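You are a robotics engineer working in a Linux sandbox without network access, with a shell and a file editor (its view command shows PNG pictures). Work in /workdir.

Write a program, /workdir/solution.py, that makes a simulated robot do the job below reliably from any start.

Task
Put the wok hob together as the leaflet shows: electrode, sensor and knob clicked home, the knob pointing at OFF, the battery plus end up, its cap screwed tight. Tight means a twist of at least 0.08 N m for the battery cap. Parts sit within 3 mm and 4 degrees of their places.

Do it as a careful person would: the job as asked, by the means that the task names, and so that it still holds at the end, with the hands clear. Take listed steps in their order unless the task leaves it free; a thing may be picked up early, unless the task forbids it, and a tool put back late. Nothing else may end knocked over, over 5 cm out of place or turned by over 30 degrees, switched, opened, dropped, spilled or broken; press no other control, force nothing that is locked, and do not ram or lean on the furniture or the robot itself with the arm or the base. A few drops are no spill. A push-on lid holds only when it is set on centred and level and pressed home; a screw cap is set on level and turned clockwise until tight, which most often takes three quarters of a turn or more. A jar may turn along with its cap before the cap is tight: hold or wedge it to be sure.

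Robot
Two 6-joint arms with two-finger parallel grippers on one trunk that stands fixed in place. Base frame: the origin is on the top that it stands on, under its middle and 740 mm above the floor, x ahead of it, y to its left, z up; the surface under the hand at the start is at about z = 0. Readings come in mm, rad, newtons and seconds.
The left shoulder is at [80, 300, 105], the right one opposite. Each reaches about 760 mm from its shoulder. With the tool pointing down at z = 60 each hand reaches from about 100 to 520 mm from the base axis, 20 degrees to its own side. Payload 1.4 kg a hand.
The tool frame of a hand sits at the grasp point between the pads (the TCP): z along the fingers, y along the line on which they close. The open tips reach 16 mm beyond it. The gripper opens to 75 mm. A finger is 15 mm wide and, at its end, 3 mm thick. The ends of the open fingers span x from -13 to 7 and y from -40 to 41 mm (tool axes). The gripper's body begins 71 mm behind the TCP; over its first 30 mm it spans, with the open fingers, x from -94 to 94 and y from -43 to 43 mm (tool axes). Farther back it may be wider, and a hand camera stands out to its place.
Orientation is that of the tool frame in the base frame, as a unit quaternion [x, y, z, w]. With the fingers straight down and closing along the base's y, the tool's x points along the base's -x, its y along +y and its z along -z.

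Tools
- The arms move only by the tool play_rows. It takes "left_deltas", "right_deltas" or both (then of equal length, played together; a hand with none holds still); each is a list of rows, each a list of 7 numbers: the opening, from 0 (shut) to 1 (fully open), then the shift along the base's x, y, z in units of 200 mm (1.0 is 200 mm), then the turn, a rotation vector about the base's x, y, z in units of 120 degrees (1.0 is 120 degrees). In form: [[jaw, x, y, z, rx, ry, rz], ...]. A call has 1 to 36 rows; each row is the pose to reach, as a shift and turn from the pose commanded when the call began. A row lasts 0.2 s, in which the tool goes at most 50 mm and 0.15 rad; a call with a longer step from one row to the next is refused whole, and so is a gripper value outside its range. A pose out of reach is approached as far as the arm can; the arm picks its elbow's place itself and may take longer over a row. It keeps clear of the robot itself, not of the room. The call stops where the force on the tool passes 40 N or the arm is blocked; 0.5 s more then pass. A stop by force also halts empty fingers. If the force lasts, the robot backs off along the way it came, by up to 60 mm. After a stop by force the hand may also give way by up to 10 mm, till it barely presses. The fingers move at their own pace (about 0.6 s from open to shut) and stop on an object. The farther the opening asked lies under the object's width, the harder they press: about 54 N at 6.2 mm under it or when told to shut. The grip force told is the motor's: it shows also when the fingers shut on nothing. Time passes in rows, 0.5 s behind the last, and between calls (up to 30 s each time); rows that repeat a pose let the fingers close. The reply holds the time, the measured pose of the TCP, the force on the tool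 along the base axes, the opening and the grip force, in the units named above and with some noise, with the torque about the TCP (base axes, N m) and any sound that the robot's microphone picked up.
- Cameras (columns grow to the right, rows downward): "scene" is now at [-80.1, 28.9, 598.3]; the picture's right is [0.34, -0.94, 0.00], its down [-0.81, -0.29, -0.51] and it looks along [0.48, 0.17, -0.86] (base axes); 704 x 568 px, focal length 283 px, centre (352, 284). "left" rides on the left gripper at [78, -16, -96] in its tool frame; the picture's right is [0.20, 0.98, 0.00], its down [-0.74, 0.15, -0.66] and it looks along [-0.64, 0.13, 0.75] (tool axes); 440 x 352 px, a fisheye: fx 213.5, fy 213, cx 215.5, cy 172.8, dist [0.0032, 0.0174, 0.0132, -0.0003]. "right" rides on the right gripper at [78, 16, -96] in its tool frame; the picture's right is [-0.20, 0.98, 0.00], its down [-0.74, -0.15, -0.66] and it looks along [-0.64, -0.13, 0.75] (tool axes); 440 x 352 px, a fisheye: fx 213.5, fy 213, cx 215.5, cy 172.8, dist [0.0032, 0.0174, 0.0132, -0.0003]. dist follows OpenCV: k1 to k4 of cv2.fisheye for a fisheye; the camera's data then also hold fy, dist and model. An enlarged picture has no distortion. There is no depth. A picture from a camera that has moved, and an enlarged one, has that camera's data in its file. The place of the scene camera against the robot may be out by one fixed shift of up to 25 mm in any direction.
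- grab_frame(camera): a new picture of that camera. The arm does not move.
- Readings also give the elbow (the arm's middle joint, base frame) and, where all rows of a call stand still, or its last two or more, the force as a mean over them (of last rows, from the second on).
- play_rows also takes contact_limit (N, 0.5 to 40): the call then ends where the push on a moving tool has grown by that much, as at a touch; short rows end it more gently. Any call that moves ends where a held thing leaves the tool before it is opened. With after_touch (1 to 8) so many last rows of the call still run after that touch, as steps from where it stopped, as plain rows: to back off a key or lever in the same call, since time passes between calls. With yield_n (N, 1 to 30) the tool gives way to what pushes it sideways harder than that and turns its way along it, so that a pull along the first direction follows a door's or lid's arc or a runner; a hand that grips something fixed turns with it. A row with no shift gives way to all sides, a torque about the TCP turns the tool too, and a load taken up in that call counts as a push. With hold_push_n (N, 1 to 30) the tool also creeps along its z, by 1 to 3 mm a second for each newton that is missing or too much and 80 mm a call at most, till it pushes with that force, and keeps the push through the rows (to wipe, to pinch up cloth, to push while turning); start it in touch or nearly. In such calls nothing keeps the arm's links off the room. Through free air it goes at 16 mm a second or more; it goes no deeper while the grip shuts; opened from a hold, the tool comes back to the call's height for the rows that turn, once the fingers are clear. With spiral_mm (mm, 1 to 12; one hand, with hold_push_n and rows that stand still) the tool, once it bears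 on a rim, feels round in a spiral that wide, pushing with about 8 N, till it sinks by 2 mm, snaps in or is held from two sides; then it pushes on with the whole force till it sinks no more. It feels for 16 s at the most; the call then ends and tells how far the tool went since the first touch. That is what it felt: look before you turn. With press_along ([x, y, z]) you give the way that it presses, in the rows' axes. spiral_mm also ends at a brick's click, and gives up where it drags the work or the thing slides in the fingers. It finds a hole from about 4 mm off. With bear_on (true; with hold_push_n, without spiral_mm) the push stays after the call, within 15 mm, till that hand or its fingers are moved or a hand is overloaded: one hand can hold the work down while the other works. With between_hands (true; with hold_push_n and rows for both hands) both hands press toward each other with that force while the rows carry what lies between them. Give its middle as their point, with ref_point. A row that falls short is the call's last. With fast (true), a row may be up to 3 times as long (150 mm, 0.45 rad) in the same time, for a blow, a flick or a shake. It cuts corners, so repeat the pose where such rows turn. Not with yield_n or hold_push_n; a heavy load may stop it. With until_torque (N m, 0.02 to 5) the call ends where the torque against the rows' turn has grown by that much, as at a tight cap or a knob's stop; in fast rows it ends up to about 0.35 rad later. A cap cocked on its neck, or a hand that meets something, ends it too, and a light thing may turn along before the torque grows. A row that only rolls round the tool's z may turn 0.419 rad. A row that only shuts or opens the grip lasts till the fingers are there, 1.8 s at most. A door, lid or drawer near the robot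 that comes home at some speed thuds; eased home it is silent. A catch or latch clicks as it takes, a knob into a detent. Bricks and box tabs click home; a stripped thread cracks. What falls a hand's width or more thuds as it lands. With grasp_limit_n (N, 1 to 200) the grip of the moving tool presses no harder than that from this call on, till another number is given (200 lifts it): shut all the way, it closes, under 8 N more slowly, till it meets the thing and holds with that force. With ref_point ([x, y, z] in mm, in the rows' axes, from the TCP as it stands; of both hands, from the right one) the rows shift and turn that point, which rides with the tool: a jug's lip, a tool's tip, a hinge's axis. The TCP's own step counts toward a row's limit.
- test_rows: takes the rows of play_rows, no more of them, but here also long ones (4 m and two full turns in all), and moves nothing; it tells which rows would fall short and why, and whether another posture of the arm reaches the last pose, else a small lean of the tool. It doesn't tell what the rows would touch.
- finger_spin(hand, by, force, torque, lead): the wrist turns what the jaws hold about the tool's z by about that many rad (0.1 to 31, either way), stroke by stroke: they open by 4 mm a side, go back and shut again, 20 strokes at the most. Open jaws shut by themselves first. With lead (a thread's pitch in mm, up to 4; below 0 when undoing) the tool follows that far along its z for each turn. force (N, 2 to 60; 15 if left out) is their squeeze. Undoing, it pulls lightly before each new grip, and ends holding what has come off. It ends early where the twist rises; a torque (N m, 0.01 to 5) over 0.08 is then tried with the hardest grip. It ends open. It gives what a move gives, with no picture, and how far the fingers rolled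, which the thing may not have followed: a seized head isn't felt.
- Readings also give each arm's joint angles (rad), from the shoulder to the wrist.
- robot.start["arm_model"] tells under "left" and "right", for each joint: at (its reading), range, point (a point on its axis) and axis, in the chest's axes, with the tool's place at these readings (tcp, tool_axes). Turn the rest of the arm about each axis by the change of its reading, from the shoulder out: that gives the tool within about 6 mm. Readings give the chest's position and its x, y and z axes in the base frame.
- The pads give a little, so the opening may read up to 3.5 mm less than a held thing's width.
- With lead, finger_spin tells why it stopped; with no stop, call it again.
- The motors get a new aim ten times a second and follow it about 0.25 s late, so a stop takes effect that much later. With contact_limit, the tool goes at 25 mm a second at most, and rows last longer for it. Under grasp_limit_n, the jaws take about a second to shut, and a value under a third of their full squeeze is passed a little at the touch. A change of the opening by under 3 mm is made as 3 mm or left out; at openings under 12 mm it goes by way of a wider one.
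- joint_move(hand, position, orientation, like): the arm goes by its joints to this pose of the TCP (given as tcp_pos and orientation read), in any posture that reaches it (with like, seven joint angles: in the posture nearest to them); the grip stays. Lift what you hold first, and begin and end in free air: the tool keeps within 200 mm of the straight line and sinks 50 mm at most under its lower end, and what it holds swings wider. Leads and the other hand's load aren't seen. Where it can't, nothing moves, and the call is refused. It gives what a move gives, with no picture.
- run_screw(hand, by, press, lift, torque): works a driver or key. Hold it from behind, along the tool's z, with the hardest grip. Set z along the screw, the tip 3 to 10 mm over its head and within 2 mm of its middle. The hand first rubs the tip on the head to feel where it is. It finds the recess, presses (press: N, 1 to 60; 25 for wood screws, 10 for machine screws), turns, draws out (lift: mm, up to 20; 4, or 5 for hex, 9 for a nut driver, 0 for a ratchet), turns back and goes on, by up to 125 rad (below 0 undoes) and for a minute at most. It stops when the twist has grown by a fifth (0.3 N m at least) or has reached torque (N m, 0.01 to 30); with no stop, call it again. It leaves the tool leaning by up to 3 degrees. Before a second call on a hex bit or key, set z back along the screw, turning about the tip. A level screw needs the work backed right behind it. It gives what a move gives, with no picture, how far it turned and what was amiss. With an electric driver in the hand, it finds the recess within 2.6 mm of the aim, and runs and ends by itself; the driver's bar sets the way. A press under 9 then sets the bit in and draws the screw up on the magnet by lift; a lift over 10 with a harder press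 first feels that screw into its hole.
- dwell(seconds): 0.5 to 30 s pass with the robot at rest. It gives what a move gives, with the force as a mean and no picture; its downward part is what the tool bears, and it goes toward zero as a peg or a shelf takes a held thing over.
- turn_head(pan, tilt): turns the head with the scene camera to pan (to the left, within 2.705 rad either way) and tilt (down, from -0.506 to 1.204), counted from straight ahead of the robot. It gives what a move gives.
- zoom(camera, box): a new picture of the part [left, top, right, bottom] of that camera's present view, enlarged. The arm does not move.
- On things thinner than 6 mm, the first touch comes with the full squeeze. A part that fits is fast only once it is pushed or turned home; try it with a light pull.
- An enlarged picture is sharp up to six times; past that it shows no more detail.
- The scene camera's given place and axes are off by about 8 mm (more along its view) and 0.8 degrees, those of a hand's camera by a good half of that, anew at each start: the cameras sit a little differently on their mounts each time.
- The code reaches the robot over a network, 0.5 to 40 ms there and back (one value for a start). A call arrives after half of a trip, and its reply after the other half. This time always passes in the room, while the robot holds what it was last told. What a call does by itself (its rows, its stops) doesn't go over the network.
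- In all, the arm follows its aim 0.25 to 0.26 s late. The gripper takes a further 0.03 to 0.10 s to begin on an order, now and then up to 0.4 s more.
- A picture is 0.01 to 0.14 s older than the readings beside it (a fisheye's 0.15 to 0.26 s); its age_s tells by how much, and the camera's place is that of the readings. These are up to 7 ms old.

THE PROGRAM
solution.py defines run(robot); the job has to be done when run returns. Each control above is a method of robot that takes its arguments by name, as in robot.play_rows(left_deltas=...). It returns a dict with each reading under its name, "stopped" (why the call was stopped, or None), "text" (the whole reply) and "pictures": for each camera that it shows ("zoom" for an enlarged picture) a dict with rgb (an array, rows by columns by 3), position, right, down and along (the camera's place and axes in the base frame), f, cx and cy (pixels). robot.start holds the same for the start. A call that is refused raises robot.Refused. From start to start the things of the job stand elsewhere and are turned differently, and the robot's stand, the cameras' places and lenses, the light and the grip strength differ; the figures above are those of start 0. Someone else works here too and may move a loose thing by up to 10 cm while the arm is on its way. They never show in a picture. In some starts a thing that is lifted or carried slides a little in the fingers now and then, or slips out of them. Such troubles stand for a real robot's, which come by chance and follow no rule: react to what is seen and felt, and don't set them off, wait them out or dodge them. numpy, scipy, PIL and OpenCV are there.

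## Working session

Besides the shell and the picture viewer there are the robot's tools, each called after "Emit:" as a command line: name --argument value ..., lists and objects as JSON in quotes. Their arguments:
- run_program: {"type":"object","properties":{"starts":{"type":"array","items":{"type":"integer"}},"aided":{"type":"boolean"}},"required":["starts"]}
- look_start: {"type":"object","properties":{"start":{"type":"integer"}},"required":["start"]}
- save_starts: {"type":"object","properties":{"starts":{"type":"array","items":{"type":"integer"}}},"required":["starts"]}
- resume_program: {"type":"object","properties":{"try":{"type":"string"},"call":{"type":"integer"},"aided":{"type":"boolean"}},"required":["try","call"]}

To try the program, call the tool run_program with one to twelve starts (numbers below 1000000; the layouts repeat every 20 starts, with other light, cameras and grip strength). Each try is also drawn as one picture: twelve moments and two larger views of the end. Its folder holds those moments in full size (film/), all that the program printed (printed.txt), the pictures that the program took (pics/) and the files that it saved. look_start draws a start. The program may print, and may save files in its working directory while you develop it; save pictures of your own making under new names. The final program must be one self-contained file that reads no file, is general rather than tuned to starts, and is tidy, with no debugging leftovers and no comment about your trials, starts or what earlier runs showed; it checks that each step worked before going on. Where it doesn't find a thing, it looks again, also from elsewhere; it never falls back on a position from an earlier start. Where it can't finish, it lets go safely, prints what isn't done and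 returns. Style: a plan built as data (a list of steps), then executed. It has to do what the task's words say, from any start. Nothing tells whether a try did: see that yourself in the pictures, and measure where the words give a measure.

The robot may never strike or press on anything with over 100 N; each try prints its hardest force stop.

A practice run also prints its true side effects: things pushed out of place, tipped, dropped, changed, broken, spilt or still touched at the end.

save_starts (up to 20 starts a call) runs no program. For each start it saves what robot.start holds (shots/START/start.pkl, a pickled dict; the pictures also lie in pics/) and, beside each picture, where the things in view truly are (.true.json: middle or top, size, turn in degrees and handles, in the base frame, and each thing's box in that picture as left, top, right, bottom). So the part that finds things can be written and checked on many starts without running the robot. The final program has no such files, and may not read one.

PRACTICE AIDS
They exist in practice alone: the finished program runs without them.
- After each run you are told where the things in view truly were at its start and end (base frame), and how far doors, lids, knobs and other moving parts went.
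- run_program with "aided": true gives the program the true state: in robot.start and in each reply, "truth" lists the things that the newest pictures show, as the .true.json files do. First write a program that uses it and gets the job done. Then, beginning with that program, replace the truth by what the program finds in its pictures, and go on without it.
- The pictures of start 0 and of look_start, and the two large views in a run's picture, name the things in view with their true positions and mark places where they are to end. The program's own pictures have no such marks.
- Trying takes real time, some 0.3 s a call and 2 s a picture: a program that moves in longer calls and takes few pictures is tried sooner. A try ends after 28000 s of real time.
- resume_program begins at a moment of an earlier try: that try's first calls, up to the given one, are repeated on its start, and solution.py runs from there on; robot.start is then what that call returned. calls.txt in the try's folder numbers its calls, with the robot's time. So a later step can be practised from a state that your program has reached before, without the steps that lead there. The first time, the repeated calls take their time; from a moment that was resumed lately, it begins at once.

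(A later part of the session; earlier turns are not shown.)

```bash
cd /workdir; cat src/j_main.py src/g_search.py
```

```text
# ---------------------------------------------------------------- the plan

PLAN = [Step('electrode', WHITE_SOCKET, height=79, depth=9, rise=29, fixing='click'),
        Step('sensor', BRASS_SOCKET, height=79, depth=9, rise=29, fixing='click'),
        Step('burner head', BURNER, height=79.7, depth=12.3, rise=34),
        Step('flame ring', BURNER, height=98, depth=5, rise=42),
        Step('ring cover', BURNER, height=105.5, depth=7, rise=35),
        Step('crown', BURNER, height=110, depth=10, rise=30, into='burner head'),
        Step('crown cover', BURNER, height=125, depth=7, rise=27, into='crown'),
        Step('collar', SPINDLE, height=72, depth=22, rise=42),
        Step('battery', WELL, height=42, depth=41, rise=60, drop=2),
        Step('knob', SPINDLE, height=82, depth=12.5, rise=33, fixing='click'),
        Step('battery cap', WELL, height=73, depth=10.4, rise=42, fixing='screw'),
        Step('wok stand', BURNER, height=72, depth=6, rise=88)]
ATTEMPTS = 12


def attempt(cell, step):
    """Brings a step's part to its seat, or to a place from which it can be taken there."""
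    part = cell.parts[step.part]
    part.seat, part.attempts = step.seat(cell), part.attempts + 1
    if part.T is None:
        search(cell, [part])
    if part.T is None:
        part.attempts += ATTEMPTS // 3
        raise Trouble(f'the {part.name} is not to be found')
    if not step.is_done(cell):
        press = part.shoulder and step.is_in(cell) and plan_press(cell, part, step.stop(cell))
        carry = press or plan_carry(cell, part, step.stop(cell))
        if carry:
            Handling(cell, step, carry).run()
        else:
            shove(cell, part)
    part.seated = step.is_done(cell)


def assemble(cell):
    cell.raise_arms()
    cell.find_hob()
    for arm in cell.arms.values():
        cell.calibrate(arm)
        cell.park(arm)
    search(cell, list(cell.parts.values()), 4)
    work(cell)  # dev
def work(cell):  # dev
    while True:
        _LOG.setdefault('states', {})[len(_LOG['calls'])] = _state(cell); note('STATE')  # dev
        with suppress(*MISHAPS):
            review(cell)
        step = next((step for step in PLAN if not cell.parts[step.part].seated), None)
        if step is None or cell.parts[step.part].attempts >= ATTEMPTS:
            return
        try:
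            attempt(cell, step)
        except MISHAPS as trouble:
            note('TROUBLE', trouble)  # dev
            print(f'{step.part}: {trouble}')


def run(robot):
    cell = Cell(robot)
    try:
        assemble(cell)
    except MISHAPS as trouble:
        print(trouble)
    finally:  # dev
        _save()  # dev
    for arm in cell.arms.values():
        with suppress(*MISHAPS):
            cell.park(arm)
    left = [step.part for step in PLAN if not cell.parts[step.part].seated]
    print('Not done: ' + ', '.join(left) if left else 'The hob is assembled.')
# ---------------------------------------------------------------- searching for parts

# Ranges of lightness, redness and blueness, as logarithms against the colour of the board's wood.
PAINTS = {'black': ((-3, -0.1), (-0.23, -0.08), (0.24, 0.45)), 'white': ((-0.1, 1.2), (-0.24, -0.12), (0.21, 0.38)),
          'brass': ((-0.8, 0.9), (-0.13, 0.2), (-0.65, -0.24)), 'copper': ((-0.9, 0.5), (0.15, 0.5), (-0.62, -0.06)),
          'green': ((-1, 0.3), (-0.95, -0.35), (-0.3, 0.1)), 'red': ((-1.3, -0.2), (0.55, 1.1), (0.08, 0.34)),
          'steel': ((-0.45, 0.3), (-0.2, -0.09), (0.155, 0.27))}
SHINY = ('brass', 'copper', 'steel', 'white')
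CLEAR_FIT, FAIR_FIT, POOR_FIT = 0.8, 0.6, 0.4
WORK_AREA = np.array([(-330.0, -480), (210, 520)])


def likeness(rgb, wood, paint):
    """How much colours look like a paint, from 0 to 1."""
    r, g, b = np.moveaxis(np.log((rgb + 8) / np.float32(wood + 8)), -1, 0)
    result = 1
    for value, (low, high), soft in zip((g, r - g, b - g - 0.1 * np.minimum(g, 0)), PAINTS[paint], (0.2, 0.06, 0.04)):
        result = result * np.clip(1 + np.minimum(value - low, high - value) / soft, 0, 1)
    return result


class Survey:
    """A plan view of some of the work area, in which parts are looked for by their colours and shapes."""

    def __init__(self, cell, camera, around=None, radius=0, tile=200):
        low, high = WORK_AREA if around is None else np.clip([around[:2] - radius, around[:2] + radius], *WORK_AREA)
        high = np.maximum(high, low + 40)
        middles = grid(low, high, np.ceil((high - low) / tile).astype(int)).reshape(-1, 2)
        views = [cell.look(camera, (*middle, 12), 0.62 * tile) for middle in middles]
        views = [view for view in views if view] or [cell.look(camera, apply(cell.camera_pose(camera), 100 * Z), 100)]
        self.view = view = stitch(views, low, high)
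        self.cell, self.robot, wood = cell, views[0].robot, np.median(cell.wood[camera], 0)
        self.eye, self.small = view.T[:3, 3], view.shrunk(2)
        self.grain = grain(self.small)
        self.paints = {paint: likeness(self.small, wood, paint) * self.small.any(2) for paint in PAINTS}
        self.glare = np.float32(self.small[..., :2].min(2) > 240)
        self.rays = view.rays(grid((0, 0), view.size, view.size // 4))
        x = view.on_level(grid((0, 0), view.size, view.size // 4), 12)[..., 0]
        on_case = cast([(HOB[:1], cell.hob)], self.eye, self.rays.reshape(-1, 3))[1].reshape(x.shape) == 0
        self.unexplained = np.float32(on_case | (x < 160))
        self.explain(self.robot + cell.feet())
        self.in_sight = self.unexplained.copy()
        self.explain([(HOB[2:], cell.hob)] + cell.pieces())

    def explain(self, things):
        which = cast(things, self.eye, self.rays.reshape(-1, 3))[1].reshape(self.unexplained.shape)
        self.unexplained *= cv2.erode(np.float32(which < 0), np.ones((3, 3)))

    def spots(self, part, thorough):
        """Pixels at which there is a patch of the part's colour and size, the likeliest first, and then its seat.

        A thorough search also takes in the tops of other parts and all round the seat."""
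        paint, n = part.solids[0].paint, int(part.reach / 2) + 5
        rays = unit(np.insert(grid((-2 * n - 1,) * 2, (2 * n + 1,) * 2, (2 * n + 1,) * 2), 2, -2000, axis=2))
        own = [i for i, solid in enumerate(part.solids) if solid.paint == paint]
        poses = [T @ spin @ pose(p=-part.middle) for T in part.attitudes()[0] for spin in turns(1 if part.round else 7)]
        hits = [cast([(part.solids, T)], 2000 * Z, rays.reshape(-1, 3))[1] for T in poses]
        shadow = np.isin(hits, own).mean(0).reshape(rays.shape[:2])
        kernel = np.float32(shadow / shadow.sum() - (shadow == 0) / (shadow == 0).sum())
        patches = cv2.resize(self.paints[paint], self.unexplained.shape[::-1], interpolation=cv2.INTER_AREA)
        found = []
        for area in [self.unexplained] + [self.in_sight] * thorough:
            score = cv2.filter2D(patches * area, -1, kernel, borderType=cv2.BORDER_CONSTANT)
            best = peaks(score, int(4 + part.reach / 3))[:int(2 + 110 / part.reach)]
            found += [4 * p + 2 for p in best if score[p[1], p[0]] > 0.15]
        if part.seat is not None:
            around = grid((-100, -100), (100, 100), [5 if thorough and part.reach < 40 else 1] * 2).reshape(-1, 2)
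            found += [p for p in self.view.pixels(apply(part.seat, part.middle)) + around if self.view.shows(p)]
        return found

    def overlap(self, part, T, blockers, reach):
        """How well the part's colours cover those in the picture, for each shift up to reach, and how much of it shows."""
        corners = self.view.pixels(apply(T, part.hull))
        pixels = grid(corners.min(0) - 16, corners.max(0) + 16, [int(26 + part.reach / 4)] * 2).reshape(-1, 2)
        rays = self.view.rays(pixels)
        depth, which = cast([(part.solids, T)], self.eye, rays)
        shows = (depth < cast(blockers, self.eye, rays)[0]) & self.view.shows(pixels)
        paints = np.array([s.paint for s in part.solids])[which]
        around = (which < 0) & (sample(self.unexplained, pixels[None] / 4)[0] > 0.5)
        right, area = np.zeros((2, 2 * reach + 1, 2 * reach + 1))
        for paint in sorted({s.paint for s in part.solids}):
            own, main = shows & (paints == paint), paint == part.solids[0].paint
            maybe = np.maximum(self.paints[paint], 0.7 * self.glare) if paint in SHINY else self.paints[paint]
            right += shifted_sums(maybe, pixels[own] / 2, np.full(own.sum(), 2 - main), reach)
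            area += own.sum() * (2 - main)
            if main or paint == 'copper':
                area += shifted_sums(self.paints[paint], pixels[around] / 2, np.full(around.sum(), 0.7), reach)
        return right / np.maximum(area, 1), shows.sum() / max((which >= 0).sum(), 1)

    def trace(self, part, T, blockers):
        C = inv(self.view.T)
        return Trace(self.view, part.solids, C @ T, [(s, C @ P) for s, P in blockers])

    def slide(self, part, T, blockers, reach):
        """The best match, and the pose with it, as a part at T is shifted by up to reach mm."""
        score = self.overlap(part, T, blockers, reach)[0]
        score *= 0.3 + np.maximum(self.trace(part, T, blockers).agreement(self.grain, 2, reach), 0)
        centre = apply(T, part.middle)
        there = self.view.on_level(self.view.pixels(centre) + 2 * (peaks(score, 1)[0] - reach), centre[2])
        return score.max(), moved(T, there - centre)

    def grounded(self, part, T):
        """The pose along the line of sight at which the part rests on what is under it."""
        centre = apply(T, part.middle)
        way = unit(self.eye - centre)
        shifts = np.outer(np.arange(-40, 60, 0.5), way)
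        points = apply(T, np.vstack([part.points, part.hull])) + shifts[:, None]
        room = np.minimum(distance(self.cell.things([part]) + [(UNDER_BOARD, WORLD)], points, 3), points[..., 2]).min(1)
        free = (room[:-1] > -0.2) | ((room[:-1] > -2) & (room[1:] < room[:-1] + 0.03))
        return moved(T, shifts[free.argmax()]) if free.any() else T

    def refine(self, part, T, blockers, sunk=False):
        """How well the part fits the picture near T, from 0 to 1, and its pose there."""
        C = inv(self.view.T)
        lean = 1 if abs(T[2, 2]) > 0.999 else 3 if abs(T[2, 2]) < 0.01 else 12
        for reaches in ((8, 5), (4, 3)):
            about = pose(p=apply(T, part.middle))
            sight = Sight(self.view, part.solids, lambda x: C @ about @ nudge(x) @ inv(about) @ T,
                          lambda x: [(s, C @ P) for s, P in blockers])
            fit = fit_edges([sight], np.r_[[1 if sunk else 5] * 2, 0.3, lean * DEG, lean * DEG, 12 * DEG], reaches=reaches)
            T = self.view.T @ sight.place(fit.x)
            sunk = sunk and part.radius * norm(T[:2, 2]) < 1.5
            T = T if sunk else self.grounded(part, T)
        colour, seen = self.overlap(part, T, blockers, 0)
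        trace = self.trace(part, T, blockers)
        borne = trace.support() - 0.5
        edges = 0.5 + borne @ np.where(trace.outline, 1, 0.5) / max(trace.outline.sum(), 20)
        favour = 0.06 * sunk + 0.05 * (T[2, 2] < -0.99) - 0.003 * lean     # for poses that plainer ones can mimic
        return edges * min(1, colour.item() + 0.15) * np.clip(3 * seen - 0.8, 0, 1) + favour, T

    def identify(self, part, pixel, attitudes):
        """The best fit of a part, in one of the attitudes, around a pixel."""
        ray, blockers = self.view.rays(pixel), self.cell.things([part])
        ground = self.eye[2] + ray[2] * min(cast(blockers, self.eye, ray[None])[0][0], -self.eye[2] / ray[2])
        blockers = [([s], P) for solids, P in blockers + self.robot for s in solids
                    if norm(np.cross(apply(P, s.centre) - self.eye, ray)) < s.reach + part.reach + 15]
        tries = []
        for T in attitudes:
            height = ground - apply(T, part.hull - part.middle)[:, 2].min()
            T = moved(T, self.view.on_level(pixel, height)) @ pose(p=-part.middle)
            tries.append(self.slide(part, T, blockers, int(7 + part.reach / 5)))
        nests = [pose(p=hole) for hole in HOLDER_HOLES if part.radius < 8] + [part.seat] * (part.seat is not None)
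        fits = [self.refine(part, T, blockers, sunk=True) for T in nests
                if norm(self.view.pixels(apply(T, part.middle)) - pixel) < 30]
        for _, T in sorted((t for t in tries if t[0] > 0.22), key=first, reverse=True)[:3]:
            if not part.round:
                T = max((self.slide(part, T @ spin, blockers, 4) for spin in turns(20 * part.symmetry)[:20]), key=first)[1]
            if abs(T[2, 2]) < 0.9:
                T = max((self.slide(part, moved(T, turn=Z * yaw * DEG), blockers, 4) for yaw in (-8, 0, 8)), key=first)[1]
            fits.append(self.refine(part, T, blockers))
        return max(fits, key=first, default=(0.0, None))

    def find(self, parts, least, thorough=False):
        """Gives a pose to each of the parts that the view shows; the clearest cases are settled first."""
        best = {part: (0.0, None) for part in parts}

        def accept(part, enough):
            quality, T = best[part]
            if quality > 0 and np.mean(distance(self.cell.pieces(), apply(T, part.points), 5) < 2) > 0.5:
                best[part] = 0.0, None
            elif quality > enough:
                part.T = part.tidy(T)
                self.explain([(part.solids, T)])
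                note('found', part.name, group, quality, part.centre, np.arccos(T[2, 2]) / DEG, 'true', _true(part.name))  # dev

        for group in range(3):
            for part in sorted((p for p in parts if p.T is None), key=lambda p: -p.reach):
                for attitudes, pixel in itertools.product(part.attitudes()[group:group + 1], self.spots(part, thorough)):
                    if best[part][0] <= CLEAR_FIT:
                        best[part] = max(best[part], self.identify(part, pixel, attitudes), key=first)
                accept(part, CLEAR_FIT)
        for part in sorted((p for p in parts if p.T is None), key=lambda p: -best[p][0]):
            accept(part, least)

    def misses(self, part):
        """Whether the place where the part was is in plain view and the part isn't there."""
        colour, seen = self.overlap(part, part.T, self.cell.things([part]) + self.robot, 2)
        return seen > 0.9 and colour.max() < 0.45


def lookouts(cell, near):
    """Brings the hands' cameras over the work area, first where the head camera doesn't see, and surveys from there."""
    points = np.insert(grid((-300, -410), (150, 450), (18, 34)).reshape(-1, 2), 2, 14, axis=1)
    eye, parked = cell.lenses['scene'].T[:3, 3], [thing for arm in cell.arms.values() for thing in arm.bulk()]
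    points = points[distance(cell.things() + parked + cell.feet(), points + 20 * Z, 20) > 12]
    hidden = cast(cell.things() + parked, eye, unit(points - eye))[0] < norm(points - eye, axis=1)
    urge = hidden * np.where(points[:, 0] < -130, 1, 0.3) + 0.01
    urge *= 1 + 5 * sum(norm(points - p, axis=1) < 130 for p in near)
    close = norm(points[:, None] - points, axis=2) < 85
    while urge.any():
        group = close[np.argmax(close @ urge)]
        target, urge[group] = np.average(points[group], 0, urge[group]), 0
        for arm in sorted(cell.arms.values(), key=lambda a: norm(apply(a.base(), a.foot) - target)):
            cell.park(cell.other(arm))
            options = cell.viewpoints(arm, target, (240, 290), (55, 70, 85), 110)
            eyes = (arm.frames(options)[6] @ arm.mount())[:, :3, 3]
            costs = norm(options - arm.q, axis=1) / 10 - unit(eyes - target)[:, 2]
            q = next((q for q in options[np.argsort(costs)[:3]] if cell.route(arm, q, arm.opening)), None)
            if q is not None:
                cell.travel(arm, q)
                yield Survey(cell, arm.hand, target, 125, 125)
                break


def search(cell, parts, patience=None):
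    """Looks for parts: near where they were, then everywhere with the arms away, then from so many lookouts.

    With no end to its patience, it settles for a poor likeness at last."""
    near = [part.last_seen for part in parts if part.last_seen is not None]

    def surveys():
        for spot in near:
            yield Survey(cell, 'scene', spot, 190), CLEAR_FIT
        for arm in cell.arms.values():
            cell.park(arm)
        whole = Survey(cell, 'scene')
        yield whole, FAIR_FIT
        if near:
            yield whole, CLEAR_FIT, True
        for close in itertools.islice(lookouts(cell, near), patience):
            yield close, FAIR_FIT
        if patience is None:
            yield whole, POOR_FIT, True

    for survey, *terms in surveys():
        survey.find(parts, *terms)
        if all(part.T is not None for part in parts):
            return


def locate_hob(cell, widely):
    """How well the head camera makes out the hob, and the hob's pose."""
    view = cell.look('scene', apply(cell.hob, HOB[0].corners), 110 if widely else 15)
    C, middle, guesses, found = inv(view.T), apply(cell.hob, 72 * Z), [cell.hob], []
    blockers = [(s, C @ P) for s, P in view.robot + cell.pieces()]
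    for yaw in range(-30, 31, 6) if widely else ():
        T = moved(cell.hob, turn=Z * yaw * DEG)
        shift, = Trace(view, HOB, C @ T).slides(120 * view.focal[0] / norm(middle - view.T[:3, 3]))
        guesses.append(moved(T, view.on_level(view.pixels(middle) + shift, 72) - middle))
    for T in guesses:
        sight = Sight(view, HOB, lambda x: C @ T @ nudge(x), lambda x: blockers)
        fit = fit_edges([sight], (10, 10, 0.001, 1e-6, 1e-6, 0.1), reaches=(10, 5, 3))
        found.append((fit.share * min(1, sum(fit.counts) / 80), T @ nudge(fit.x)))
    return max(found, key=first)


def follow_hob(cell):
    """Makes sure that the hob stands where it stood, or else gives it and its seated parts their new poses."""
    def shifted(T):
        return norm(apply(T, HOB[0].corners) - apply(cell.hob, HOB[0].corners), axis=1).max() > 1.5

    share, T = locate_hob(cell, False)
    note('HOB', share, gap(WORLD, T) * [1, 1, 1, 57, 57, 57])  # dev
    if share < 0.6 or shifted(T):
        for arm in cell.arms.values():
            cell.park(arm)
        share, T = locate_hob(cell, True)
        note('HOB WIDE', share, gap(WORLD, T) * [1, 1, 1, 57, 57, 57])  # dev
        if share > 0.6 and shifted(T):
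            before, cell.hob = cell.hob, T
            cell.hob = locate_hob(cell, False)[1]
            for part in (p for p in cell.parts.values() if p.seated):
                part.T = cell.hob @ inv(before) @ part.T


def review(cell):
    """Makes sure that the loose parts are still where they were seen, and finds those that aren't."""
    follow_hob(cell)
    survey, parts = Survey(cell, 'scene', tile=540), cell.parts.values()
    lost = [p for p in parts if p.T is None and p.last_seen is not None]
    gone = [p for p in parts if p.T is not None and not p.fast and survey.misses(p)
            and not (p.seated and (lost or confirmed(cell, p)))]
    seats = {part: part.T for part in gone if part.seated}
    for part in gone:
        note('GONE', part.name, part.centre, _true(part.name))  # dev
        part.lose()
    if gone:
        search(cell, lost + gone, 3)
    for part in (p for p in seats if p.T is None):
        part.T, part.seated = seats[part], True
```

```bash
cd /workdir; cat src/h_plan.py src/g_look.py
```

```text
# ---------------------------------------------------------------- choosing arm, hold and stopovers

LIFT = 30.0         # how far over a thing the hand arrives and leaves
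STOPOVER_COST = 6.0


@dataclass
class Carry:
    """One arm takes a part with one hold and brings it from the pose source to the pose target."""
    arm: Arm
    hold: np.ndarray
    grip: Grip
    source: np.ndarray
    target: np.ndarray
    final: bool


def raised(tools, by):
    """Tool poses drawn back the way, nearest to upward, in which open fingers leave what lies between them."""
    tools = tools.copy()
    tools[..., :3, 3] += by * unit(Z - tools[..., 2:3, 1] * tools[..., :3, 1])
    return tools


def squared(part, in_hand):
    """The part's pose in the hand once the pads have centred it and turned it square to themselves."""
    hold = inv(in_hand)
    regular = part.spins[:, None] @ np.array([h for h, *_ in part.regular_holds])
    nearest = regular.reshape(-1, 4, 4)[norm((regular - hold)[..., :3, :] * [20, 40, 20, 1], axis=(-1, -2)).argmin()]
    across = nearest[:3, 1] if abs(nearest[2, 1]) > 0.5 else unit(hold[:3, 1] * [1, 1, 0])
    pad = apply(hold, PAD)
    pad += across * (across @ (apply(nearest, PAD) - pad))
    return inv(pose(rot(swing(hold[:3, 1], across)) @ hold[:3, :3], pad) @ pose(p=-PAD))


class Stop:
    """A pose of a part, with what it costs an arm to take it or leave it there with each of its holds."""

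    def __init__(self, cell, part, T, rise=LIFT, effort=0.0, slant=95, elbow_room=5):
        self.cell, self.part, self.T, self.rise, self.elbow_room = cell, part, T, rise, elbow_room
        self.arms, eye = list(cell.arms.values()), cell.camera_pose('scene')[:3, 3]
        self.tools = T @ part.spins @ part.holds[:, None]
        self.table = np.full((2,) + self.tools.shape[:2], np.inf)
        self.checked = np.zeros(self.table.shape, bool)
        for arm, table in zip(self.arms, self.table):
            bulges = [(-94, 45, -66), (-94, -45, -66), (-90, 0, -53), *apply(arm.told_mount, CAMERA_CASE.corners)]
            heights = place(self.tools, bulges + [(5, 0, 15.7), (-6.5, 0, 15.7)])[..., 2]
            fit = (heights[..., :-2].min(-1) > 4) & (heights[..., -2:].min(-1) > 0.5)
            fit &= self.tools[..., 2, 2] < -np.cos(slant * DEG)
            tools = self.tools[fit]
            q = arm.joints(tools)
            slack = np.minimum(arm.slack(q), arm.slack(arm.joints(raised(tools, rise))) + 0.04)
            frames = arm.frames(q)
            lever = norm((tools[:, :3, 3] - frames[3][:, :3, 3])[:, :2], axis=1)
            hidden = (norm(np.cross(arm.balls(frames) - eye, unit(T[:3, 3] - eye)), axis=2) < arm.radii + 8).any(1)
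            cost = 0.1 / np.maximum(slack, 0.01) + 0.15 * q[:, 5] ** 2 + (0.2 + effort) * (lever / 100) ** 2 + 0.7 * hidden
            table[fit] = np.where(slack > 0.06, cost + 2 * cell.setbacks_near(tools) ** 2, np.inf)
        self.reachable = np.isfinite(self.table)

    @property
    def costs(self):
        return self.table.min(2)

    def confirm(self, hand, hold, onward):
        """Tells whether the hold's best entry has been checked for collisions; if not, checks the most promising ones."""
        if self.checked[hand, hold, self.table[hand, hold].argmin()]:
            return True
        arm, table = self.arms[hand], self.table[hand]
        grip = self.part.hold_grips[hold]
        alike = np.array([g is grip for g in self.part.hold_grips])[:, None]
        promise = np.where(alike & ~self.checked[hand], table + onward[hand][:, None], np.inf)
        promise[hold, table[hold].argmin()] = 0
        entries = np.unravel_index(np.argsort(promise, None)[:min(40, np.isfinite(promise).sum())], table.shape)
        self.checked[hand][entries] = True
        ease = self.ease(arm, self.tools[entries], grip, 0)
        table[entries] += np.where(ease.min(0) > 0, 1.5 * (np.maximum(1 - ease, 0) ** 2).sum(0), np.inf)
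        return False

    def ease(self, arm, tools, grip, hopeless):
        """The room, at these poses and on the way out, for fingertips, hand and arm: 0 is just enough, 1 is ample."""
        cell, part, opening = self.cell, self.part, grip.width + grip.spare
        points = arm.hand_points(opening, True)
        tips = points[:, 2] > -15
        own, others = [(part.solids, self.T)], cell.things([part]) + cell.feet() + [(KEEP_CLEAR, WORLD)]
        ease = np.ones((3, len(tools)))
        for rise in (0, 6, 14, self.rise):
            left = np.flatnonzero(ease.min(0) > hopeless)
            if not len(left):
                break
            at = raised(tools[left], rise)
            ends = place(at, points[tips])
            rooms = [(np.min([distance(others, ends, 3) - 0.6, distance(own, ends, 3), 2 * ends[..., 2] - 1], (0, 2))) / 2]
            if rise in (0, self.rise):
                hand, body = cell.room(arm, arm.joints(at), points[~tips], own + others, 12, opening, PARKED)
                rooms += [(hand - 4) / 8, (body - self.elbow_room) / 15]
            ease[:len(rooms), left] = np.minimum(ease[:len(rooms), left], np.nan_to_num(rooms, nan=-9))
        return ease

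    def squeeze_in(self):
        """For a part in a tight spot: the roomiest of holds that are a little askew, with the fingers barely open."""
        found = []
        for (hand, arm), grip in itertools.product(enumerate(self.arms), self.part.grips):
            tools = self.tools[self.reachable[hand] & np.array([g is grip for g in self.part.hold_grips])[:, None]]
            if len(tools):
                grip = replace(grip, spare=6)
                merit, tool = roomiest([self], arm, grip, tools, np.r_[3.5, 2.5, 1, np.array([8, 6, 12]) * DEG])
                note('squeeze', arm.hand, grip.width, merit)  # dev
                if merit > -0.6:
                    found.append((hand, (inv(self.T) @ tool, grip, 4 + grip.cost - 6 * merit)))
        return found


def roomiest(stops, arm, grip, tools, limits):
    """The merit and the pose of the tool, within limits of one of the given ones, that has most room at all the stops."""
    cell = stops[0].cell
    random = np.random.default_rng(len(cell.setbacks))
    tools, askew = random.choice(tools, 300), np.zeros((300, 6))
    for stride in (0.5, 0.5, 0.3, 0.2, 0.1):
        askew = np.clip(askew + stride * random.normal(size=askew.shape), -1, 1)
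        tried = tools @ pose(p=PAD) @ np.array([nudge(v * limits) for v in askew]) @ pose(p=-PAD)
        merit = np.ones(len(tried))
        for stop in stops:
            at = stop.T @ inv(stops[0].T) @ tried
            merit[np.minimum(*(arm.slack(arm.joints(raised(at, by))) for by in (0, stop.rise))) < 0.03] = -9
            merit[merit > -9] = np.minimum(merit[merit > -9], stop.ease(arm, at[merit > -9], grip, -2).min(0))
        merit -= 0.1 * (askew ** 2).sum(1) + 0.1 * np.minimum(cell.setbacks_near(tried), 3)
        best = np.tile(np.argsort(-merit)[:15], 8)
        tools, askew = tools[best], askew[best]
    return merit[best[0]], tried[best[0]]


def free_spots(cell, part):
    """Places to put a part down for a while, with room all round: on the table, the board and the hob's case."""
    spots = [(x, y, 0) for x in (-200, -235) for y in range(-400, 401, 25)]
    spots += [(x, y, 12) for x in range(-125, 51, 25) for y in range(-350, 351, 25)] + [apply(cell.hob, (-105, 0, 72))]
    spots = np.array(spots, float)
    ring = np.array([T[:3, 0] for T in turns(12)]) * (part.reach + 8)
    things = cell.things([part]) + [(KEEP_CLEAR, WORLD)] + cell.feet()
    under = spots[:, None] + ring - Z
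    borne = (np.minimum(distance(cell.fixtures(), under, 5), under[..., 2]) < 0).all(1)
    room = np.zeros(len(spots))
    free = borne
    for extra in range(-int(part.reach), 50, 6):
        around = spots[:, None] + np.array([T[:3, 0] for T in turns(36)]) * (part.reach + extra)
        free = free & (np.minimum(distance(things, around + 7 * Z, 6), distance(things, around + 18 * Z, 6)) > 4).all(1)
        room[free] = extra
    kept = []
    for i in np.argsort(np.abs(spots[:, 1] - cell.middle_line) / 100 - room):
        if room[i] > 8 and all(norm(spots[i] - other) > 110 for other in kept):
            kept.append(spots[i])
    return kept


def cheapest_carry(part, stops):
    """The first carry of the cheapest way from stops[0] to stops[1], by way of any of the others, and its cost."""
    tolls = [np.inf, np.inf] + [STOPOVER_COST + sum(norm(stop.T[:3, 3] - end.T[:3, 3]) for end in stops[:2]) / 300
                                for stop in stops[2:]]
    while True:
        costs = np.array([stop.costs for stop in stops])
        # onward[k]: the cost of finishing from each hold with at most k stopovers; hence[k]: the same from each stop.
        onward, hence = [costs[1] + part.hold_costs], []
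        for _ in range(3 if len(stops) > 2 else 0):
            hence.append((costs + onward[-1]).min((1, 2)) + tolls)
            onward.append(np.minimum(onward[0], (costs + hence[-1][:, None, None]).min(0) + part.hold_costs))
        total = (costs[0] + onward[-1]).min()
        if not np.isfinite(total):
            return None, total
        here, legs, sure = 0, [], True
        for k in reversed(range(len(onward))):
            hand, hold = np.unravel_index((costs[here] + onward[k]).argmin(), onward[k].shape)
            there = 1 if onward[0][hand, hold] <= onward[k][hand, hold] else (costs[:, hand, hold] + hence[k - 1]).argmin()
            sure &= stops[here].confirm(hand, hold, onward[k])
            sure &= stops[there].confirm(hand, hold, costs[here] + part.hold_costs)
            legs.append((hand, hold, there))
            here = there
            if there == 1:
                break
        if sure:
            hand, hold, there = legs[0]
            source, target = (s.T @ part.spins[s.table[hand, hold].argmin()] for s in (stops[0], stops[there]))
            note(part.name, 'cost', total, [('LR'[a], round(np.arctan2(-part.holds[h][2, 0], -part.holds[h][2, 2]) / DEG), part.hold_grips[h].width, round(float(part.hold_costs[h]), 1), stops[t].T[:3, 3].round().tolist() if t > 1 else '') for a, h, t in legs])  # dev
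            return Carry(stops[0].arms[hand], part.holds[hold], part.hold_grips[hold], source, target, there == 1), total


def stopovers(cell, part):
    stops = []
    for spot, tilt in itertools.product(free_spots(cell, part), part.rests):
        may_roll_off = tilt == 90 and spot[2] > 50
        if (tilt == part.rests[0] or part.T[2, 2] < np.cos((tilt - 40) * DEG)) and not may_roll_off:
            yaws = range(0, 360, 45) if tilt == 90 else range(0, 360 // part.symmetry, 30)
            stops += [Stop(cell, part, part.resting(spot, tilt * DEG, yaw * DEG)) for yaw in yaws]
    return stops


def carry_with(cell, part, holds, seat, to_seat):
    """The best carry with one of some special holds, each given with its hand; it ends at the seat only if to_seat."""
    part.set_holds([hold for _, hold in holds])
    stops, regular = [Stop(cell, part, part.T), Stop(cell, part, *seat)], len(part.regular_holds)
    stops[0].table[:], stops[0].checked[:] = np.inf, True
    for number, (hand, _) in enumerate(holds, regular):
        stops[0].table[hand, number, 0] = 0
    if not to_seat:
        stops[1].table[:, regular:] = np.inf
    return cheapest_carry(part, stops)[0] or cheapest_carry(part, stops + stopovers(cell, part))[0]


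def plan_press(cell, part, seat):
    """The carry that presses a part home by its shoulder, or None."""
    part.set_holds(part.shoulder.holds())
    stops = [Stop(cell, part, part.T), Stop(cell, part, *seat)]
    stops[0].table[:, :len(part.regular_holds)] = np.inf
    return cheapest_carry(part, stops)[0]


def plan_carry(cell, part, seat):
    """The next carry that brings a part toward its seat, which is given by the arguments of a Stop, or None."""
    part.set_holds()
    stops = [Stop(cell, part, part.T), Stop(cell, part, *seat)]
    carry, cost = cheapest_carry(part, stops)
    if cost > STOPOVER_COST + 6:
        carry, cost = cheapest_carry(part, stops + stopovers(cell, part))
    if carry is None and part.squeezes < 3:
        part.squeezes += 1
        carry = carry_with(cell, part, stops[0].squeeze_in(), seat, False)
    return carry


def ways_out(cell, part, foot):
    """The shifts by which a part that rests on the point foot can slide, those that end most in the open first."""
    things = cell.things([part]) + cell.feet() + [(KEEP_CLEAR, WORLD)]
    shifts = np.array([T[:3, 0] * length for T in turns(24) for length in (25, 55)])
    path = apply(part.T, part.hull) + 3 * Z + np.multiply.outer(np.linspace(0, 1, 8), shifts[:, None])
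    room = distance(things, path, 2).min(2)
    borne = (distance(cell.fixtures(), foot + shifts - 3 * Z, 5) < 0) | (foot[2] < 3)
    shifts = shifts[borne & (room > room[0] - 1).all(0)]
    around = foot + [T[:3, 0] * (part.reach + out) + Z * out for T in turns(16) for out in (10, 30, 50)]
    columns = [([tube(0, 80, -50, 150, None, arm.foot)], arm.base()) for arm in cell.arms.values()]
    gain = (distance(things + columns, around + shifts[:, None], 10) - distance(things + columns, around, 10)).mean(1)
    return shifts[np.argsort(-gain)[:(gain > 0).sum()]]


def plan_shove(cell, part):
    """An arm, a pose of its shut fingertips behind the part and the shift that slides the part into the open, or None."""
    hull, shut, best = apply(part.T, part.hull), Grip(0, (), spare=0), (-0.45, None)
    foot = np.r_[part.centre[:2], hull[:, 2].min()]
    for shift in ways_out(cell, part, foot):
        way = unit(shift)
        behind = foot + 8 * Z + way * (((hull - foot) @ way).min() - 9)
        tools = [pose(rot(way * lean * DEG) @ rot(Z * heading(way)), behind) @ face @ pose(rot(Y * np.pi)) @ pose(p=-PAD)
                 for lean in range(-60, 61, 10) for face in turns(4)]
        stops = [Stop(cell, part, moved(part.T, offset), elbow_room=2) for offset in np.linspace(0, shift, 3)]
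        for arm in cell.arms.values():
            merit, tool = roomiest(stops, arm, shut, tools, np.r_[2, 2, 2, np.full(3, 30 * DEG)])
            note('SHOVE', part.name, arm.hand, shift, merit)  # dev
            best = max(best, (merit, (arm, tool, shift)), key=first)
        if best[0] > -0.15:
            break
    return best[1]


# ---------------------------------------------------------------- measuring parts

@dataclass
class Finding:
    """Where a part is, how well the pictures bear that out, and the cameras' poses that go with it."""
    T: np.ndarray
    share: float
    evidence: float
    cameras: dict


def measure(cell, part, views, T, doubt, reach=3.0):
    """Fits a part, about T give or take doubt (mm, degrees), together with the cameras, to the views."""
    cameras = {view.camera: view for view in views}
    names = list(cameras)
    prior = block_diag(np.diag((np.array(doubt) * np.repeat([1, DEG], 3)) ** 2), *map(cell.camera_doubt, names))
    about = pose(p=apply(T, part.middle))
    fixed = cell.things([p for p in cell.parts.values() if p is part or not p.seated])
    loose = cell.pieces([p for p in cell.parts.values() if p is part or p.seated])

    def at(x):
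        return about @ nudge(x) @ inv(about) @ T

    def eye(view, x):
        return inv(view.trim) @ view.T @ nudge(x[6 + 6 * names.index(view.camera):])

    def sight(view, solids, where, weight):
        def blockers(x):
            C = inv(eye(view, x))
            return [(s, C @ P) for s, P in fixed + loose + [(part.solids, at(x))] if s is not solids] + [
                (s, inv(view.T) @ P) for s, P in view.robot]

        return Sight(view, solids, lambda x: inv(eye(view, x)) @ where(x), blockers, weight,
                     view.focal[0] / norm(about[:3, 3] - view.T[:3, 3]))

    sights = [sight(view, part.solids, at, 1.0) for view in views]
    sights += [sight(view, solids, lambda x, P=P: P, 0.5) for view in views for solids, P in fixed]
    start = np.concatenate([np.zeros(6)] + [gap(WORLD, inv(v.T) @ v.trim @ v.T) for v in cameras.values()])
    fit = fit_edges(sights, prior, start, np.geomspace(reach, 0.3, 3 + int(np.log2(reach))))
    borne, count, evidence = (values[:len(views)].sum() for values in (fit.borne, fit.counts, fit.evidence))
    found = Finding(at(fit.x), borne / (count + 8), evidence, {view.camera: eye(view, fit.x) for view in views})
    note('measure', part.name, [v.id for v in views], found.share, fit.borne[:len(views)], fit.counts[:len(views)], 'x', fit.x[:3], fit.x[3:6] / DEG, 'cam', fit.x[6:9])  # dev
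    for v in views:  # dev
        if found.share > _LOG['views'][v.id].get('share', -1): _LOG['views'][v.id].update(share=found.share, fitT=found.cameras[v.camera], fit=(part.name, found.T))  # dev
    return found


SURE_SHARE, LEAST_SHARE = 0.75, 0.52


def observe(cell, arm, part, guesses, doubt, also=(), least=LEAST_SHARE):
    """Measures a part with the hand's and the head's camera, beginning with each guess till one fits; None if none does.

    The pictures take in the points also, and the hob where it is near enough to steer by.
    The arm is told how far its camera turned out to be from where it was read."""
    points = np.vstack([apply(guesses[0], part.hull), *also])
    views = [cell.look(arm.hand, points, 8), cell.look('scene', points, 15)]
    if part.reach < 40 and distance([(HOB, cell.hob)], points, 60).min() < 60:
        views.append(cell.look(arm.hand, points, 200))
    views = [view for view in views if view]

    def starts():
        yield from guesses
        for T, view in itertools.product(guesses, views):
            C, middle = inv(view.T), apply(T, part.middle)
            trace = Trace(view, part.solids, C @ T, [(s, C @ P) for s, P in view.robot + cell.things([part])])
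            far = norm(middle - view.T[:3, 3])
            for shift in trace.slides(9 * view.focal[0] / far) if len(trace.at) > 30 else ():
                shift = view.T[:3, 3] + far * view.rays(view.pixels(middle) + shift) - middle
                if norm(shift) > 0.7:
                    yield moved(T, shift)

    best = Finding(None, 0.0, 0.0, {})
    for T in starts() if views else ():
        best = max(best, measure(cell, part, views, T, doubt), key=lambda found: found.share)
        if best.share > SURE_SHARE:
            break
    if best.share < least:
        return None
    if part.pivot and not part.fast and arm.load is None:
        over = measure(cell, part, views, best.T @ pose(rot(X * np.pi), 2 * part.pivot * Z), (2, 2, 2, 4, 4, 4))
        best = over if over.evidence > best.evidence + 20 else best
    if arm.hand in best.cameras:
        arm.trim = best.cameras[arm.hand] @ inv(cell.camera_pose(arm.hand)) @ arm.trim
    return best.T


def confirmed(cell, part):
    """Whether a close look of the head camera shows the part where it is thought to be."""
    view = cell.look('scene', apply(part.T, part.hull), 15)
    return view is None or measure(cell, part, [view], part.T, (0.7, 0.7, 0.3, 1, 1, 1.5), 2).share > LEAST_SHARE
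```

```bash
cd /workdir; cat src/f_parts.py src/y_dev.py dev/rs.py dev/s1.py; cat dev/resume.txt
```

```text
# ---------------------------------------------------------------- the parts and the ways to hold them

ANY_PITCH = np.arange(-180, 180, 7.5)
STEEP_PITCH = np.arange(-7.5, 40, 7.5)


@dataclass
class Grip:
    """Where the pads may take a part: on a band of its height, width apart, with their middle at one of the spots."""
    width: float
    band: tuple
    spots: list = ()
    pitches: object = field(default_factory=lambda: ANY_PITCH)
    frames: tuple = (WORLD,)
    spare: float = 12.0
    cost: float = 0.0

    def holds(self):
        """The tool's poses in the part's frame, each with a cost.

        That grows as the line of contact gets shorter, and as the hand's camera comes to see the part end-on."""
        for spot, pitch, back in itertools.product(self.spots, self.pitches, (0, 1.2, 2.4, 3.6)):
            T = pose(rot(Y * (180 - pitch) * DEG), spot) @ pose(p=-PAD - Z * back)
            line = apply(inv(T), [(spot[0], spot[1], z) for z in np.arange(*self.band, 0.25)])
            sides = FINGER[0].planes[(np.abs(FINGER[0].planes[:, 1]) < 0.1) & (FINGER[0].planes[:, 2] > -0.9)]
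            contact = 0.25 * np.clip(-(line @ sides[:, :3].T + sides[:, 3]).max(1) / 3, 0, 1).sum()
            if contact > 2.5:
                for frame in self.frames:
                    yield frame @ T, self, self.cost + 8 / contact + max(0, 3 - abs(wrap(pitch + 37, 180)) / 10)


class Shoulder(Grip):
    """A grip on a part's thin top, the fingertips just over the band's foot: there they can press without sliding."""

    def holds(self):
        for pitch, frame in itertools.product(np.arange(-30, 76, 7.5), self.frames):
            T = frame @ pose(rot(Y * (180 - pitch) * DEG)) @ pose(p=-PAD)
            yield moved(T, Z * (self.band[0] + 1.5 - apply(T, FINGER[0].corners)[:, 2].min())), self, 0.0


def turns(count, first=0.0):
    return [pose(rot(Z * (first + 2 * np.pi * i / count))) for i in range(count)]


def by_ends(length):
    """The grip of a lying pin by its two ends, good for pulling it out of a tight spot."""
    return Grip(length, (-3, 3), [(0, 0, 0)], np.arange(-30, 31, 15), (pose(rot(X * 90 * DEG), Z * length / 2),
                                                                     pose(rot(X * -90 * DEG), Z * length / 2)), cost=1.5)


@dataclass(eq=False)
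class Part:
    name: str
    solids: list
    grips: list
    rests: tuple = (0, 90, 180)     # the tilts, in degrees, at which it may be put down
    symmetry: int = 24              # in how many turns about its axis it looks alike; 24 stands for round
    weight: float = 0.3
    shoulder: Shoulder = None
    reversible: bool = False        # alike either way up
    pivot: float = None             # the height about which it can be turned over and still show much the same outline
    T: object = None
    last_seen: object = None
    in_hand: object = None
    seat: object = None
    seated: bool = False
    fast: bool = False              # clicked home or screwed tight
    presses: int = 0
    squeezes: int = 0
    attempts: int = 0

    def __post_init__(self):
        corners = np.vstack([s.skin(4) for s in self.solids])
        self.height, self.radius = corners[:, 2].max(), norm(corners[:, :2], axis=1).max()
        self.middle, self.reach = Z * self.height / 2, np.hypot(self.radius, self.height / 2)
        self.points = skin(self.solids, max(4, self.reach / 6))
        self.hull = corners[ConvexHull(corners).vertices]
        self.spins = np.array(turns(self.symmetry))
        self.regular_holds = [hold for grip in self.grips for hold in grip.holds()]
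        self.set_holds()

    def set_holds(self, more=()):
        poses, self.hold_grips, costs = zip(*self.regular_holds, *more)
        self.holds, self.hold_costs = np.array(poses), np.array(costs)

    @property
    def round(self):
        return self.symmetry == 24

    @property
    def centre(self):
        return apply(self.T, self.middle)

    def lose(self):
        self.last_seen, self.T, self.seated = self.centre, None, False

    def resting(self, spot, tilt, yaw):
        """Its pose when it rests with its middle over the spot."""
        T = pose(rot(Z * yaw) @ rot(Y * tilt), spot) @ pose(p=-self.middle)
        return moved(T, Z * (spot[2] - apply(T, self.hull)[:, 2].min()))

    def attitudes(self):
        """The ways in which it may be found lying, in groups from likely to unlikely."""
        def tilted(*tilts):
            return [T @ pose(rot(Y * tilt * DEG)) for tilt in tilts for T in turns(1 if tilt % 180 == 0 else 16)]

        if self.height > 3 * self.radius:
            return tilted(0, 90, 180), tilted(68, 112, 45, 135)
        return tilted(0, 180), tilted(12, 28, 90), tilted(50, 150)

    def tidy(self, T):
        """The same pose, with a round part's meaningless turn set so that its y axis lies level."""
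        if not self.round:
            return T
        if self.reversible and T[2, 2] < 0:
            T = T @ pose(rot(X * np.pi), 2 * self.middle)
        return pose(rot(Z * heading(T[:3, 2])) @ rot(Y * np.arccos(np.clip(T[2, 2], -1, 1))), T[:3, 3])


def make_parts():
    def wall(radius, height):
        return [(0, radius, height), (0, -radius, height)]

    return [Part('electrode', ELECTRODE, [Grip(12.4, (9, 25), [(0, 0, 17.5), (0, 0, 19)]), by_ends(35)], (90,),
                 shoulder=Shoulder(2.4, (29, 35))),
            Part('sensor', SENSOR, [Grip(13, (9, 22), [(0, 0, 16.5), (0, 0, 18)]), by_ends(37)], (90,),
                 shoulder=Shoulder(6, (22, 31))),
            Part('burner head', BURNER_HEAD, [Grip(32, (24, 39.5), [(0, 0, 33)], np.arange(-45, 61, 7.5))], (0,),
                 weight=1.7),
            Part('flame ring', FLAME_RING, [Grip(13.8, (0, 13.5), wall(41.2, 11.5), STEEP_PITCH, spare=14)], (0,),
                 weight=1.8, reversible=True),
            Part('ring cover', RING_COVER, [Grip(20.8, (6.6, 13.8), wall(39.6, 11), STEEP_PITCH, spare=14)], (0,),
                 weight=1.5, pivot=10.5),
            Part('crown', CROWN, [Grip(38, (10, 21.4), [(0, 0, 15.5)])], pivot=16),
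            Part('crown cover', CROWN_COVER, [Grip(42, (7, 14), [(0, 0, 10.5)])], pivot=10.5),
            Part('collar', COLLAR, [Grip(47.4, (0.5, 8.3), [(0, 0, 7), (0, 0, 2)])], (0,), reversible=True),
            Part('battery', BATTERY, [Grip(14, (0, 49), [(0, 0, 45), (0, 0, 48)]), by_ends(50.5)], (0, 90)),
            Part('knob', KNOB, [Grip(38, (0, 12), [(0, 0, 8)], frames=turns(24)),
                                Grip(11, (15, 26), [(0, 0, 23)], frames=turns(2), cost=3)], symmetry=1, pivot=6,
                 shoulder=Shoulder(11, (15, 26), frames=turns(2))),
            Part('battery cap', CAP, [Grip(30, (0, 23.5), [(0, 0, 14)])], pivot=12.5),
            Part('wok stand', WOK_STAND, [Grip(6.3, (62, 73.5), [(50, 0, 64), (-50, 0, 64)], np.arange(-15, 61, 7.5),
                                               turns(1, 45 * DEG), 14)], (0,), 4, weight=4.0)]


import time as _time, pickle as _pickle
_T0=_time.time(); _LOG=dict(calls=[],views=[],notes=[]); _CELL=[]
def note(*a):
    with np.printoptions(precision=2,suppress=True,linewidth=250):
        s=' '.join(f'{x:.2f}' if isinstance(x,(float,np.floating)) else str(x) for x in a)
    s=f"[{_time.time()-_T0:.0f}s c{len(_LOG['calls'])} v{len(_LOG['views'])}] "+s
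    _LOG['notes'].append(s)
    if _CELL: open('notes.txt','a').write(s+'\n')
    else: print(s)
def _hook():
    call,look,init=Link.call,Cell.look,Cell.__init__
    def call2(self,name,**kw):
        t=_time.time(); r=call(self,name,**kw)
        _LOG['calls'].append(dict(name=name,kw=kw,wall=_time.time()-t,r={k:v for k,v in r.items() if k!='pictures'}))
        if r.get('pictures'): self.lastpic=list(r['pictures'].values())[-1]
        if r.get('truth'): self.truth={**getattr(self,'truth',{}),**{t['name']:t for t in r['truth']}}
        extra=[l for l in r['text'].split('\n') if not l.startswith(('time','left_','right_','left joints','right joints','chest','head')) and 'times; it has' not in l and l!='taken' and 'stops so far' not in l and l.strip()]
        if extra or r.get('stopped'): note('   >',name,r.get('stopped'),extra)
        return r
    def look2(self,camera,*a,**kw):
        v=look(self,camera,*a,**kw)
        if v is not None:
            p=dict(self.link.lastpic); p['rgb']=cv2.imencode('.png',np.asarray(p['rgb']))[1]
            v.id=len(_LOG['views'])
            _LOG['views'].append(dict(pic=p,cam=camera,T=v.T.copy(),trim=v.trim.copy(),call=len(_LOG['calls']),tag=getattr(self,'tag',''),parts={k:None if x.T is None else x.T.copy() for k,x in self.parts.items()},
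              arms={h:dict(q=x.q,tool=x.tool,opening=x.opening,errors=x.errors.copy(),stand=x.stand,mount=x.mount(),load=x.load and (x.load.name,x.load.in_hand.copy())) for h,x in self.arms.items()}))
        return v
    def init2(self,robot):
        init(self,robot)
        if type(robot).__name__=='Robot': _CELL.append(self)
        _LOG['start']=robot.start; self.link.truth={t['name']:t for t in robot.start.get('truth') or []}
    Link.call,Cell.look,Cell.__init__=call2,look2,init2
_hook()
_NAMES={'spark electrode':'electrode','flame sensor':'sensor','burner head':'burner head','flame ring':'flame ring','ring cover':'ring cover','inner flame crown':'crown','inner flame cover':'crown cover','knob collar':'collar','hob battery':'battery','hob knob':'knob','battery cap':'battery cap','wok stand':'wok stand'}
def _true(name):
    tr=_CELL[0].link.truth if _CELL else {}
    k=[k for k,v in _NAMES.items() if v==name][0]
    if k not in tr: return None
    W=np.array([372,[t for t in _LOG['start']['truth'] if t['name']=='flame ring'][0]['centre'][1]+338,0.])
    return np.array(tr[k]['centre'])-W,tr[k]['yaw'],tr[k]['tilt'],tr[k]['foot_top_z']
def _save():
    if _CELL: _LOG['fixes']={h:a.fixes for h,a in _CELL[0].arms.items()}
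    note('wall in calls',sum(c['wall'] for c in _LOG['calls']),'cpu',_time.process_time())
    _pickle.dump(_LOG,open('log.pkl','wb'))
def _state(c,**more):
    return dict(arms={n:{k:_pickle.loads(_pickle.dumps(v)) for k,v in vars(a).items() if k in('errors','spread','stand','trim','bias','aim','jaw','told_mount')} for n,a in c.arms.items()},hob=c.hob,parts={n:(p.T,p.last_seen,p.seated) for n,p in c.parts.items()},scene=c.lenses['scene'].T,wood=c.wood,**more)
def _resume(robot,run,key='state',n=None):
    L=_pickle.load(open(f'/workdir/runs/{run}/log.pkl','rb')); S=L[key] if n is None else L[key][n]
    now=robot.start; robot.start=L['start']; c=Cell(robot)
    c.link.call('dwell',seconds=.5)
    for h,d in S['arms'].items(): vars(c.arms[h]).update(d)
    for k,(T,ih,se) in S['parts'].items(): p=c.parts[k]; p.T,p.last_seen,p.seated,p.fast=T,ih,se,se and k in('electrode','sensor','knob','battery cap')
    c.lenses['scene'].T=S['scene']; c.wood=S['wood']
    return c,S
def run(robot):
    for line in open('/workdir/dev/resume.txt'):
        name,n=line.split(); n=int(n)
        L=_pickle.load(open(f'/workdir/runs/{name}/log.pkl','rb'))
        r=[x['r'] for x in L['calls'][:n] if 'left_tcp_pos' in x['r']][-1]; now=robot.dwell(seconds=.5)
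        if all(norm(np.subtract(r[k],now[k]))<3 for k in('left_tcp_pos','right_tcp_pos')): break
    else: raise SystemExit('no match')
    cell,S=_resume(robot,name,'states',n)
    try: work(cell)
    finally: _save()
    for arm in cell.arms.values():
        with suppress(Trouble): cell.park(arm)
    print([s.part for s in PLAN if not cell.parts[s.part].seated])
from lib import *
import lib,sys
lib.note=lambda *a:None
from collections import defaultdict
R=defaultdict(list)
for run in sorted(glob.glob('/workdir/runs/034*')):
    if run.endswith('131'): continue
    L=load(os.path.basename(run))
    for n in L['states']:
        i=next(k for k,d in enumerate(L['views']) if d['call']>n)
        c=cell_at(L,i); v=view_at(L,c,i); C=inv(v.T)
        for p in c.parts.values():
            if p.seated and p.name not in('electrode','sensor','knob','battery cap'):
                bl=[(s,C@P) for s,P in c.things([p])]
                b,cnt,ev=Trace(v,p.solids,C@p.T,bl+[(s,C@P) for s,P in v.robot]).tally()
                f=measure(c,p,[v],p.T,(0.7,0.7,0.3,1,1,1.5),2)
                bad=run.endswith('132') and n>680
                R[p.name,bad].append((round(f.share*(cnt+8)/max(cnt,1),2),round(b/max(cnt,1),2),int(cnt),run[-3:],i))
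for k,r in R.items():
    r=sorted(x for x in r if x[2]>15); print(k,len(r),'median',r[len(r)//2][:3] if r else '',' '.join(f'{a}/{b}/{n}@{s}:{i}' for a,b,n,s,i in r[:6]))
026_start93 766
026_start84 466
```

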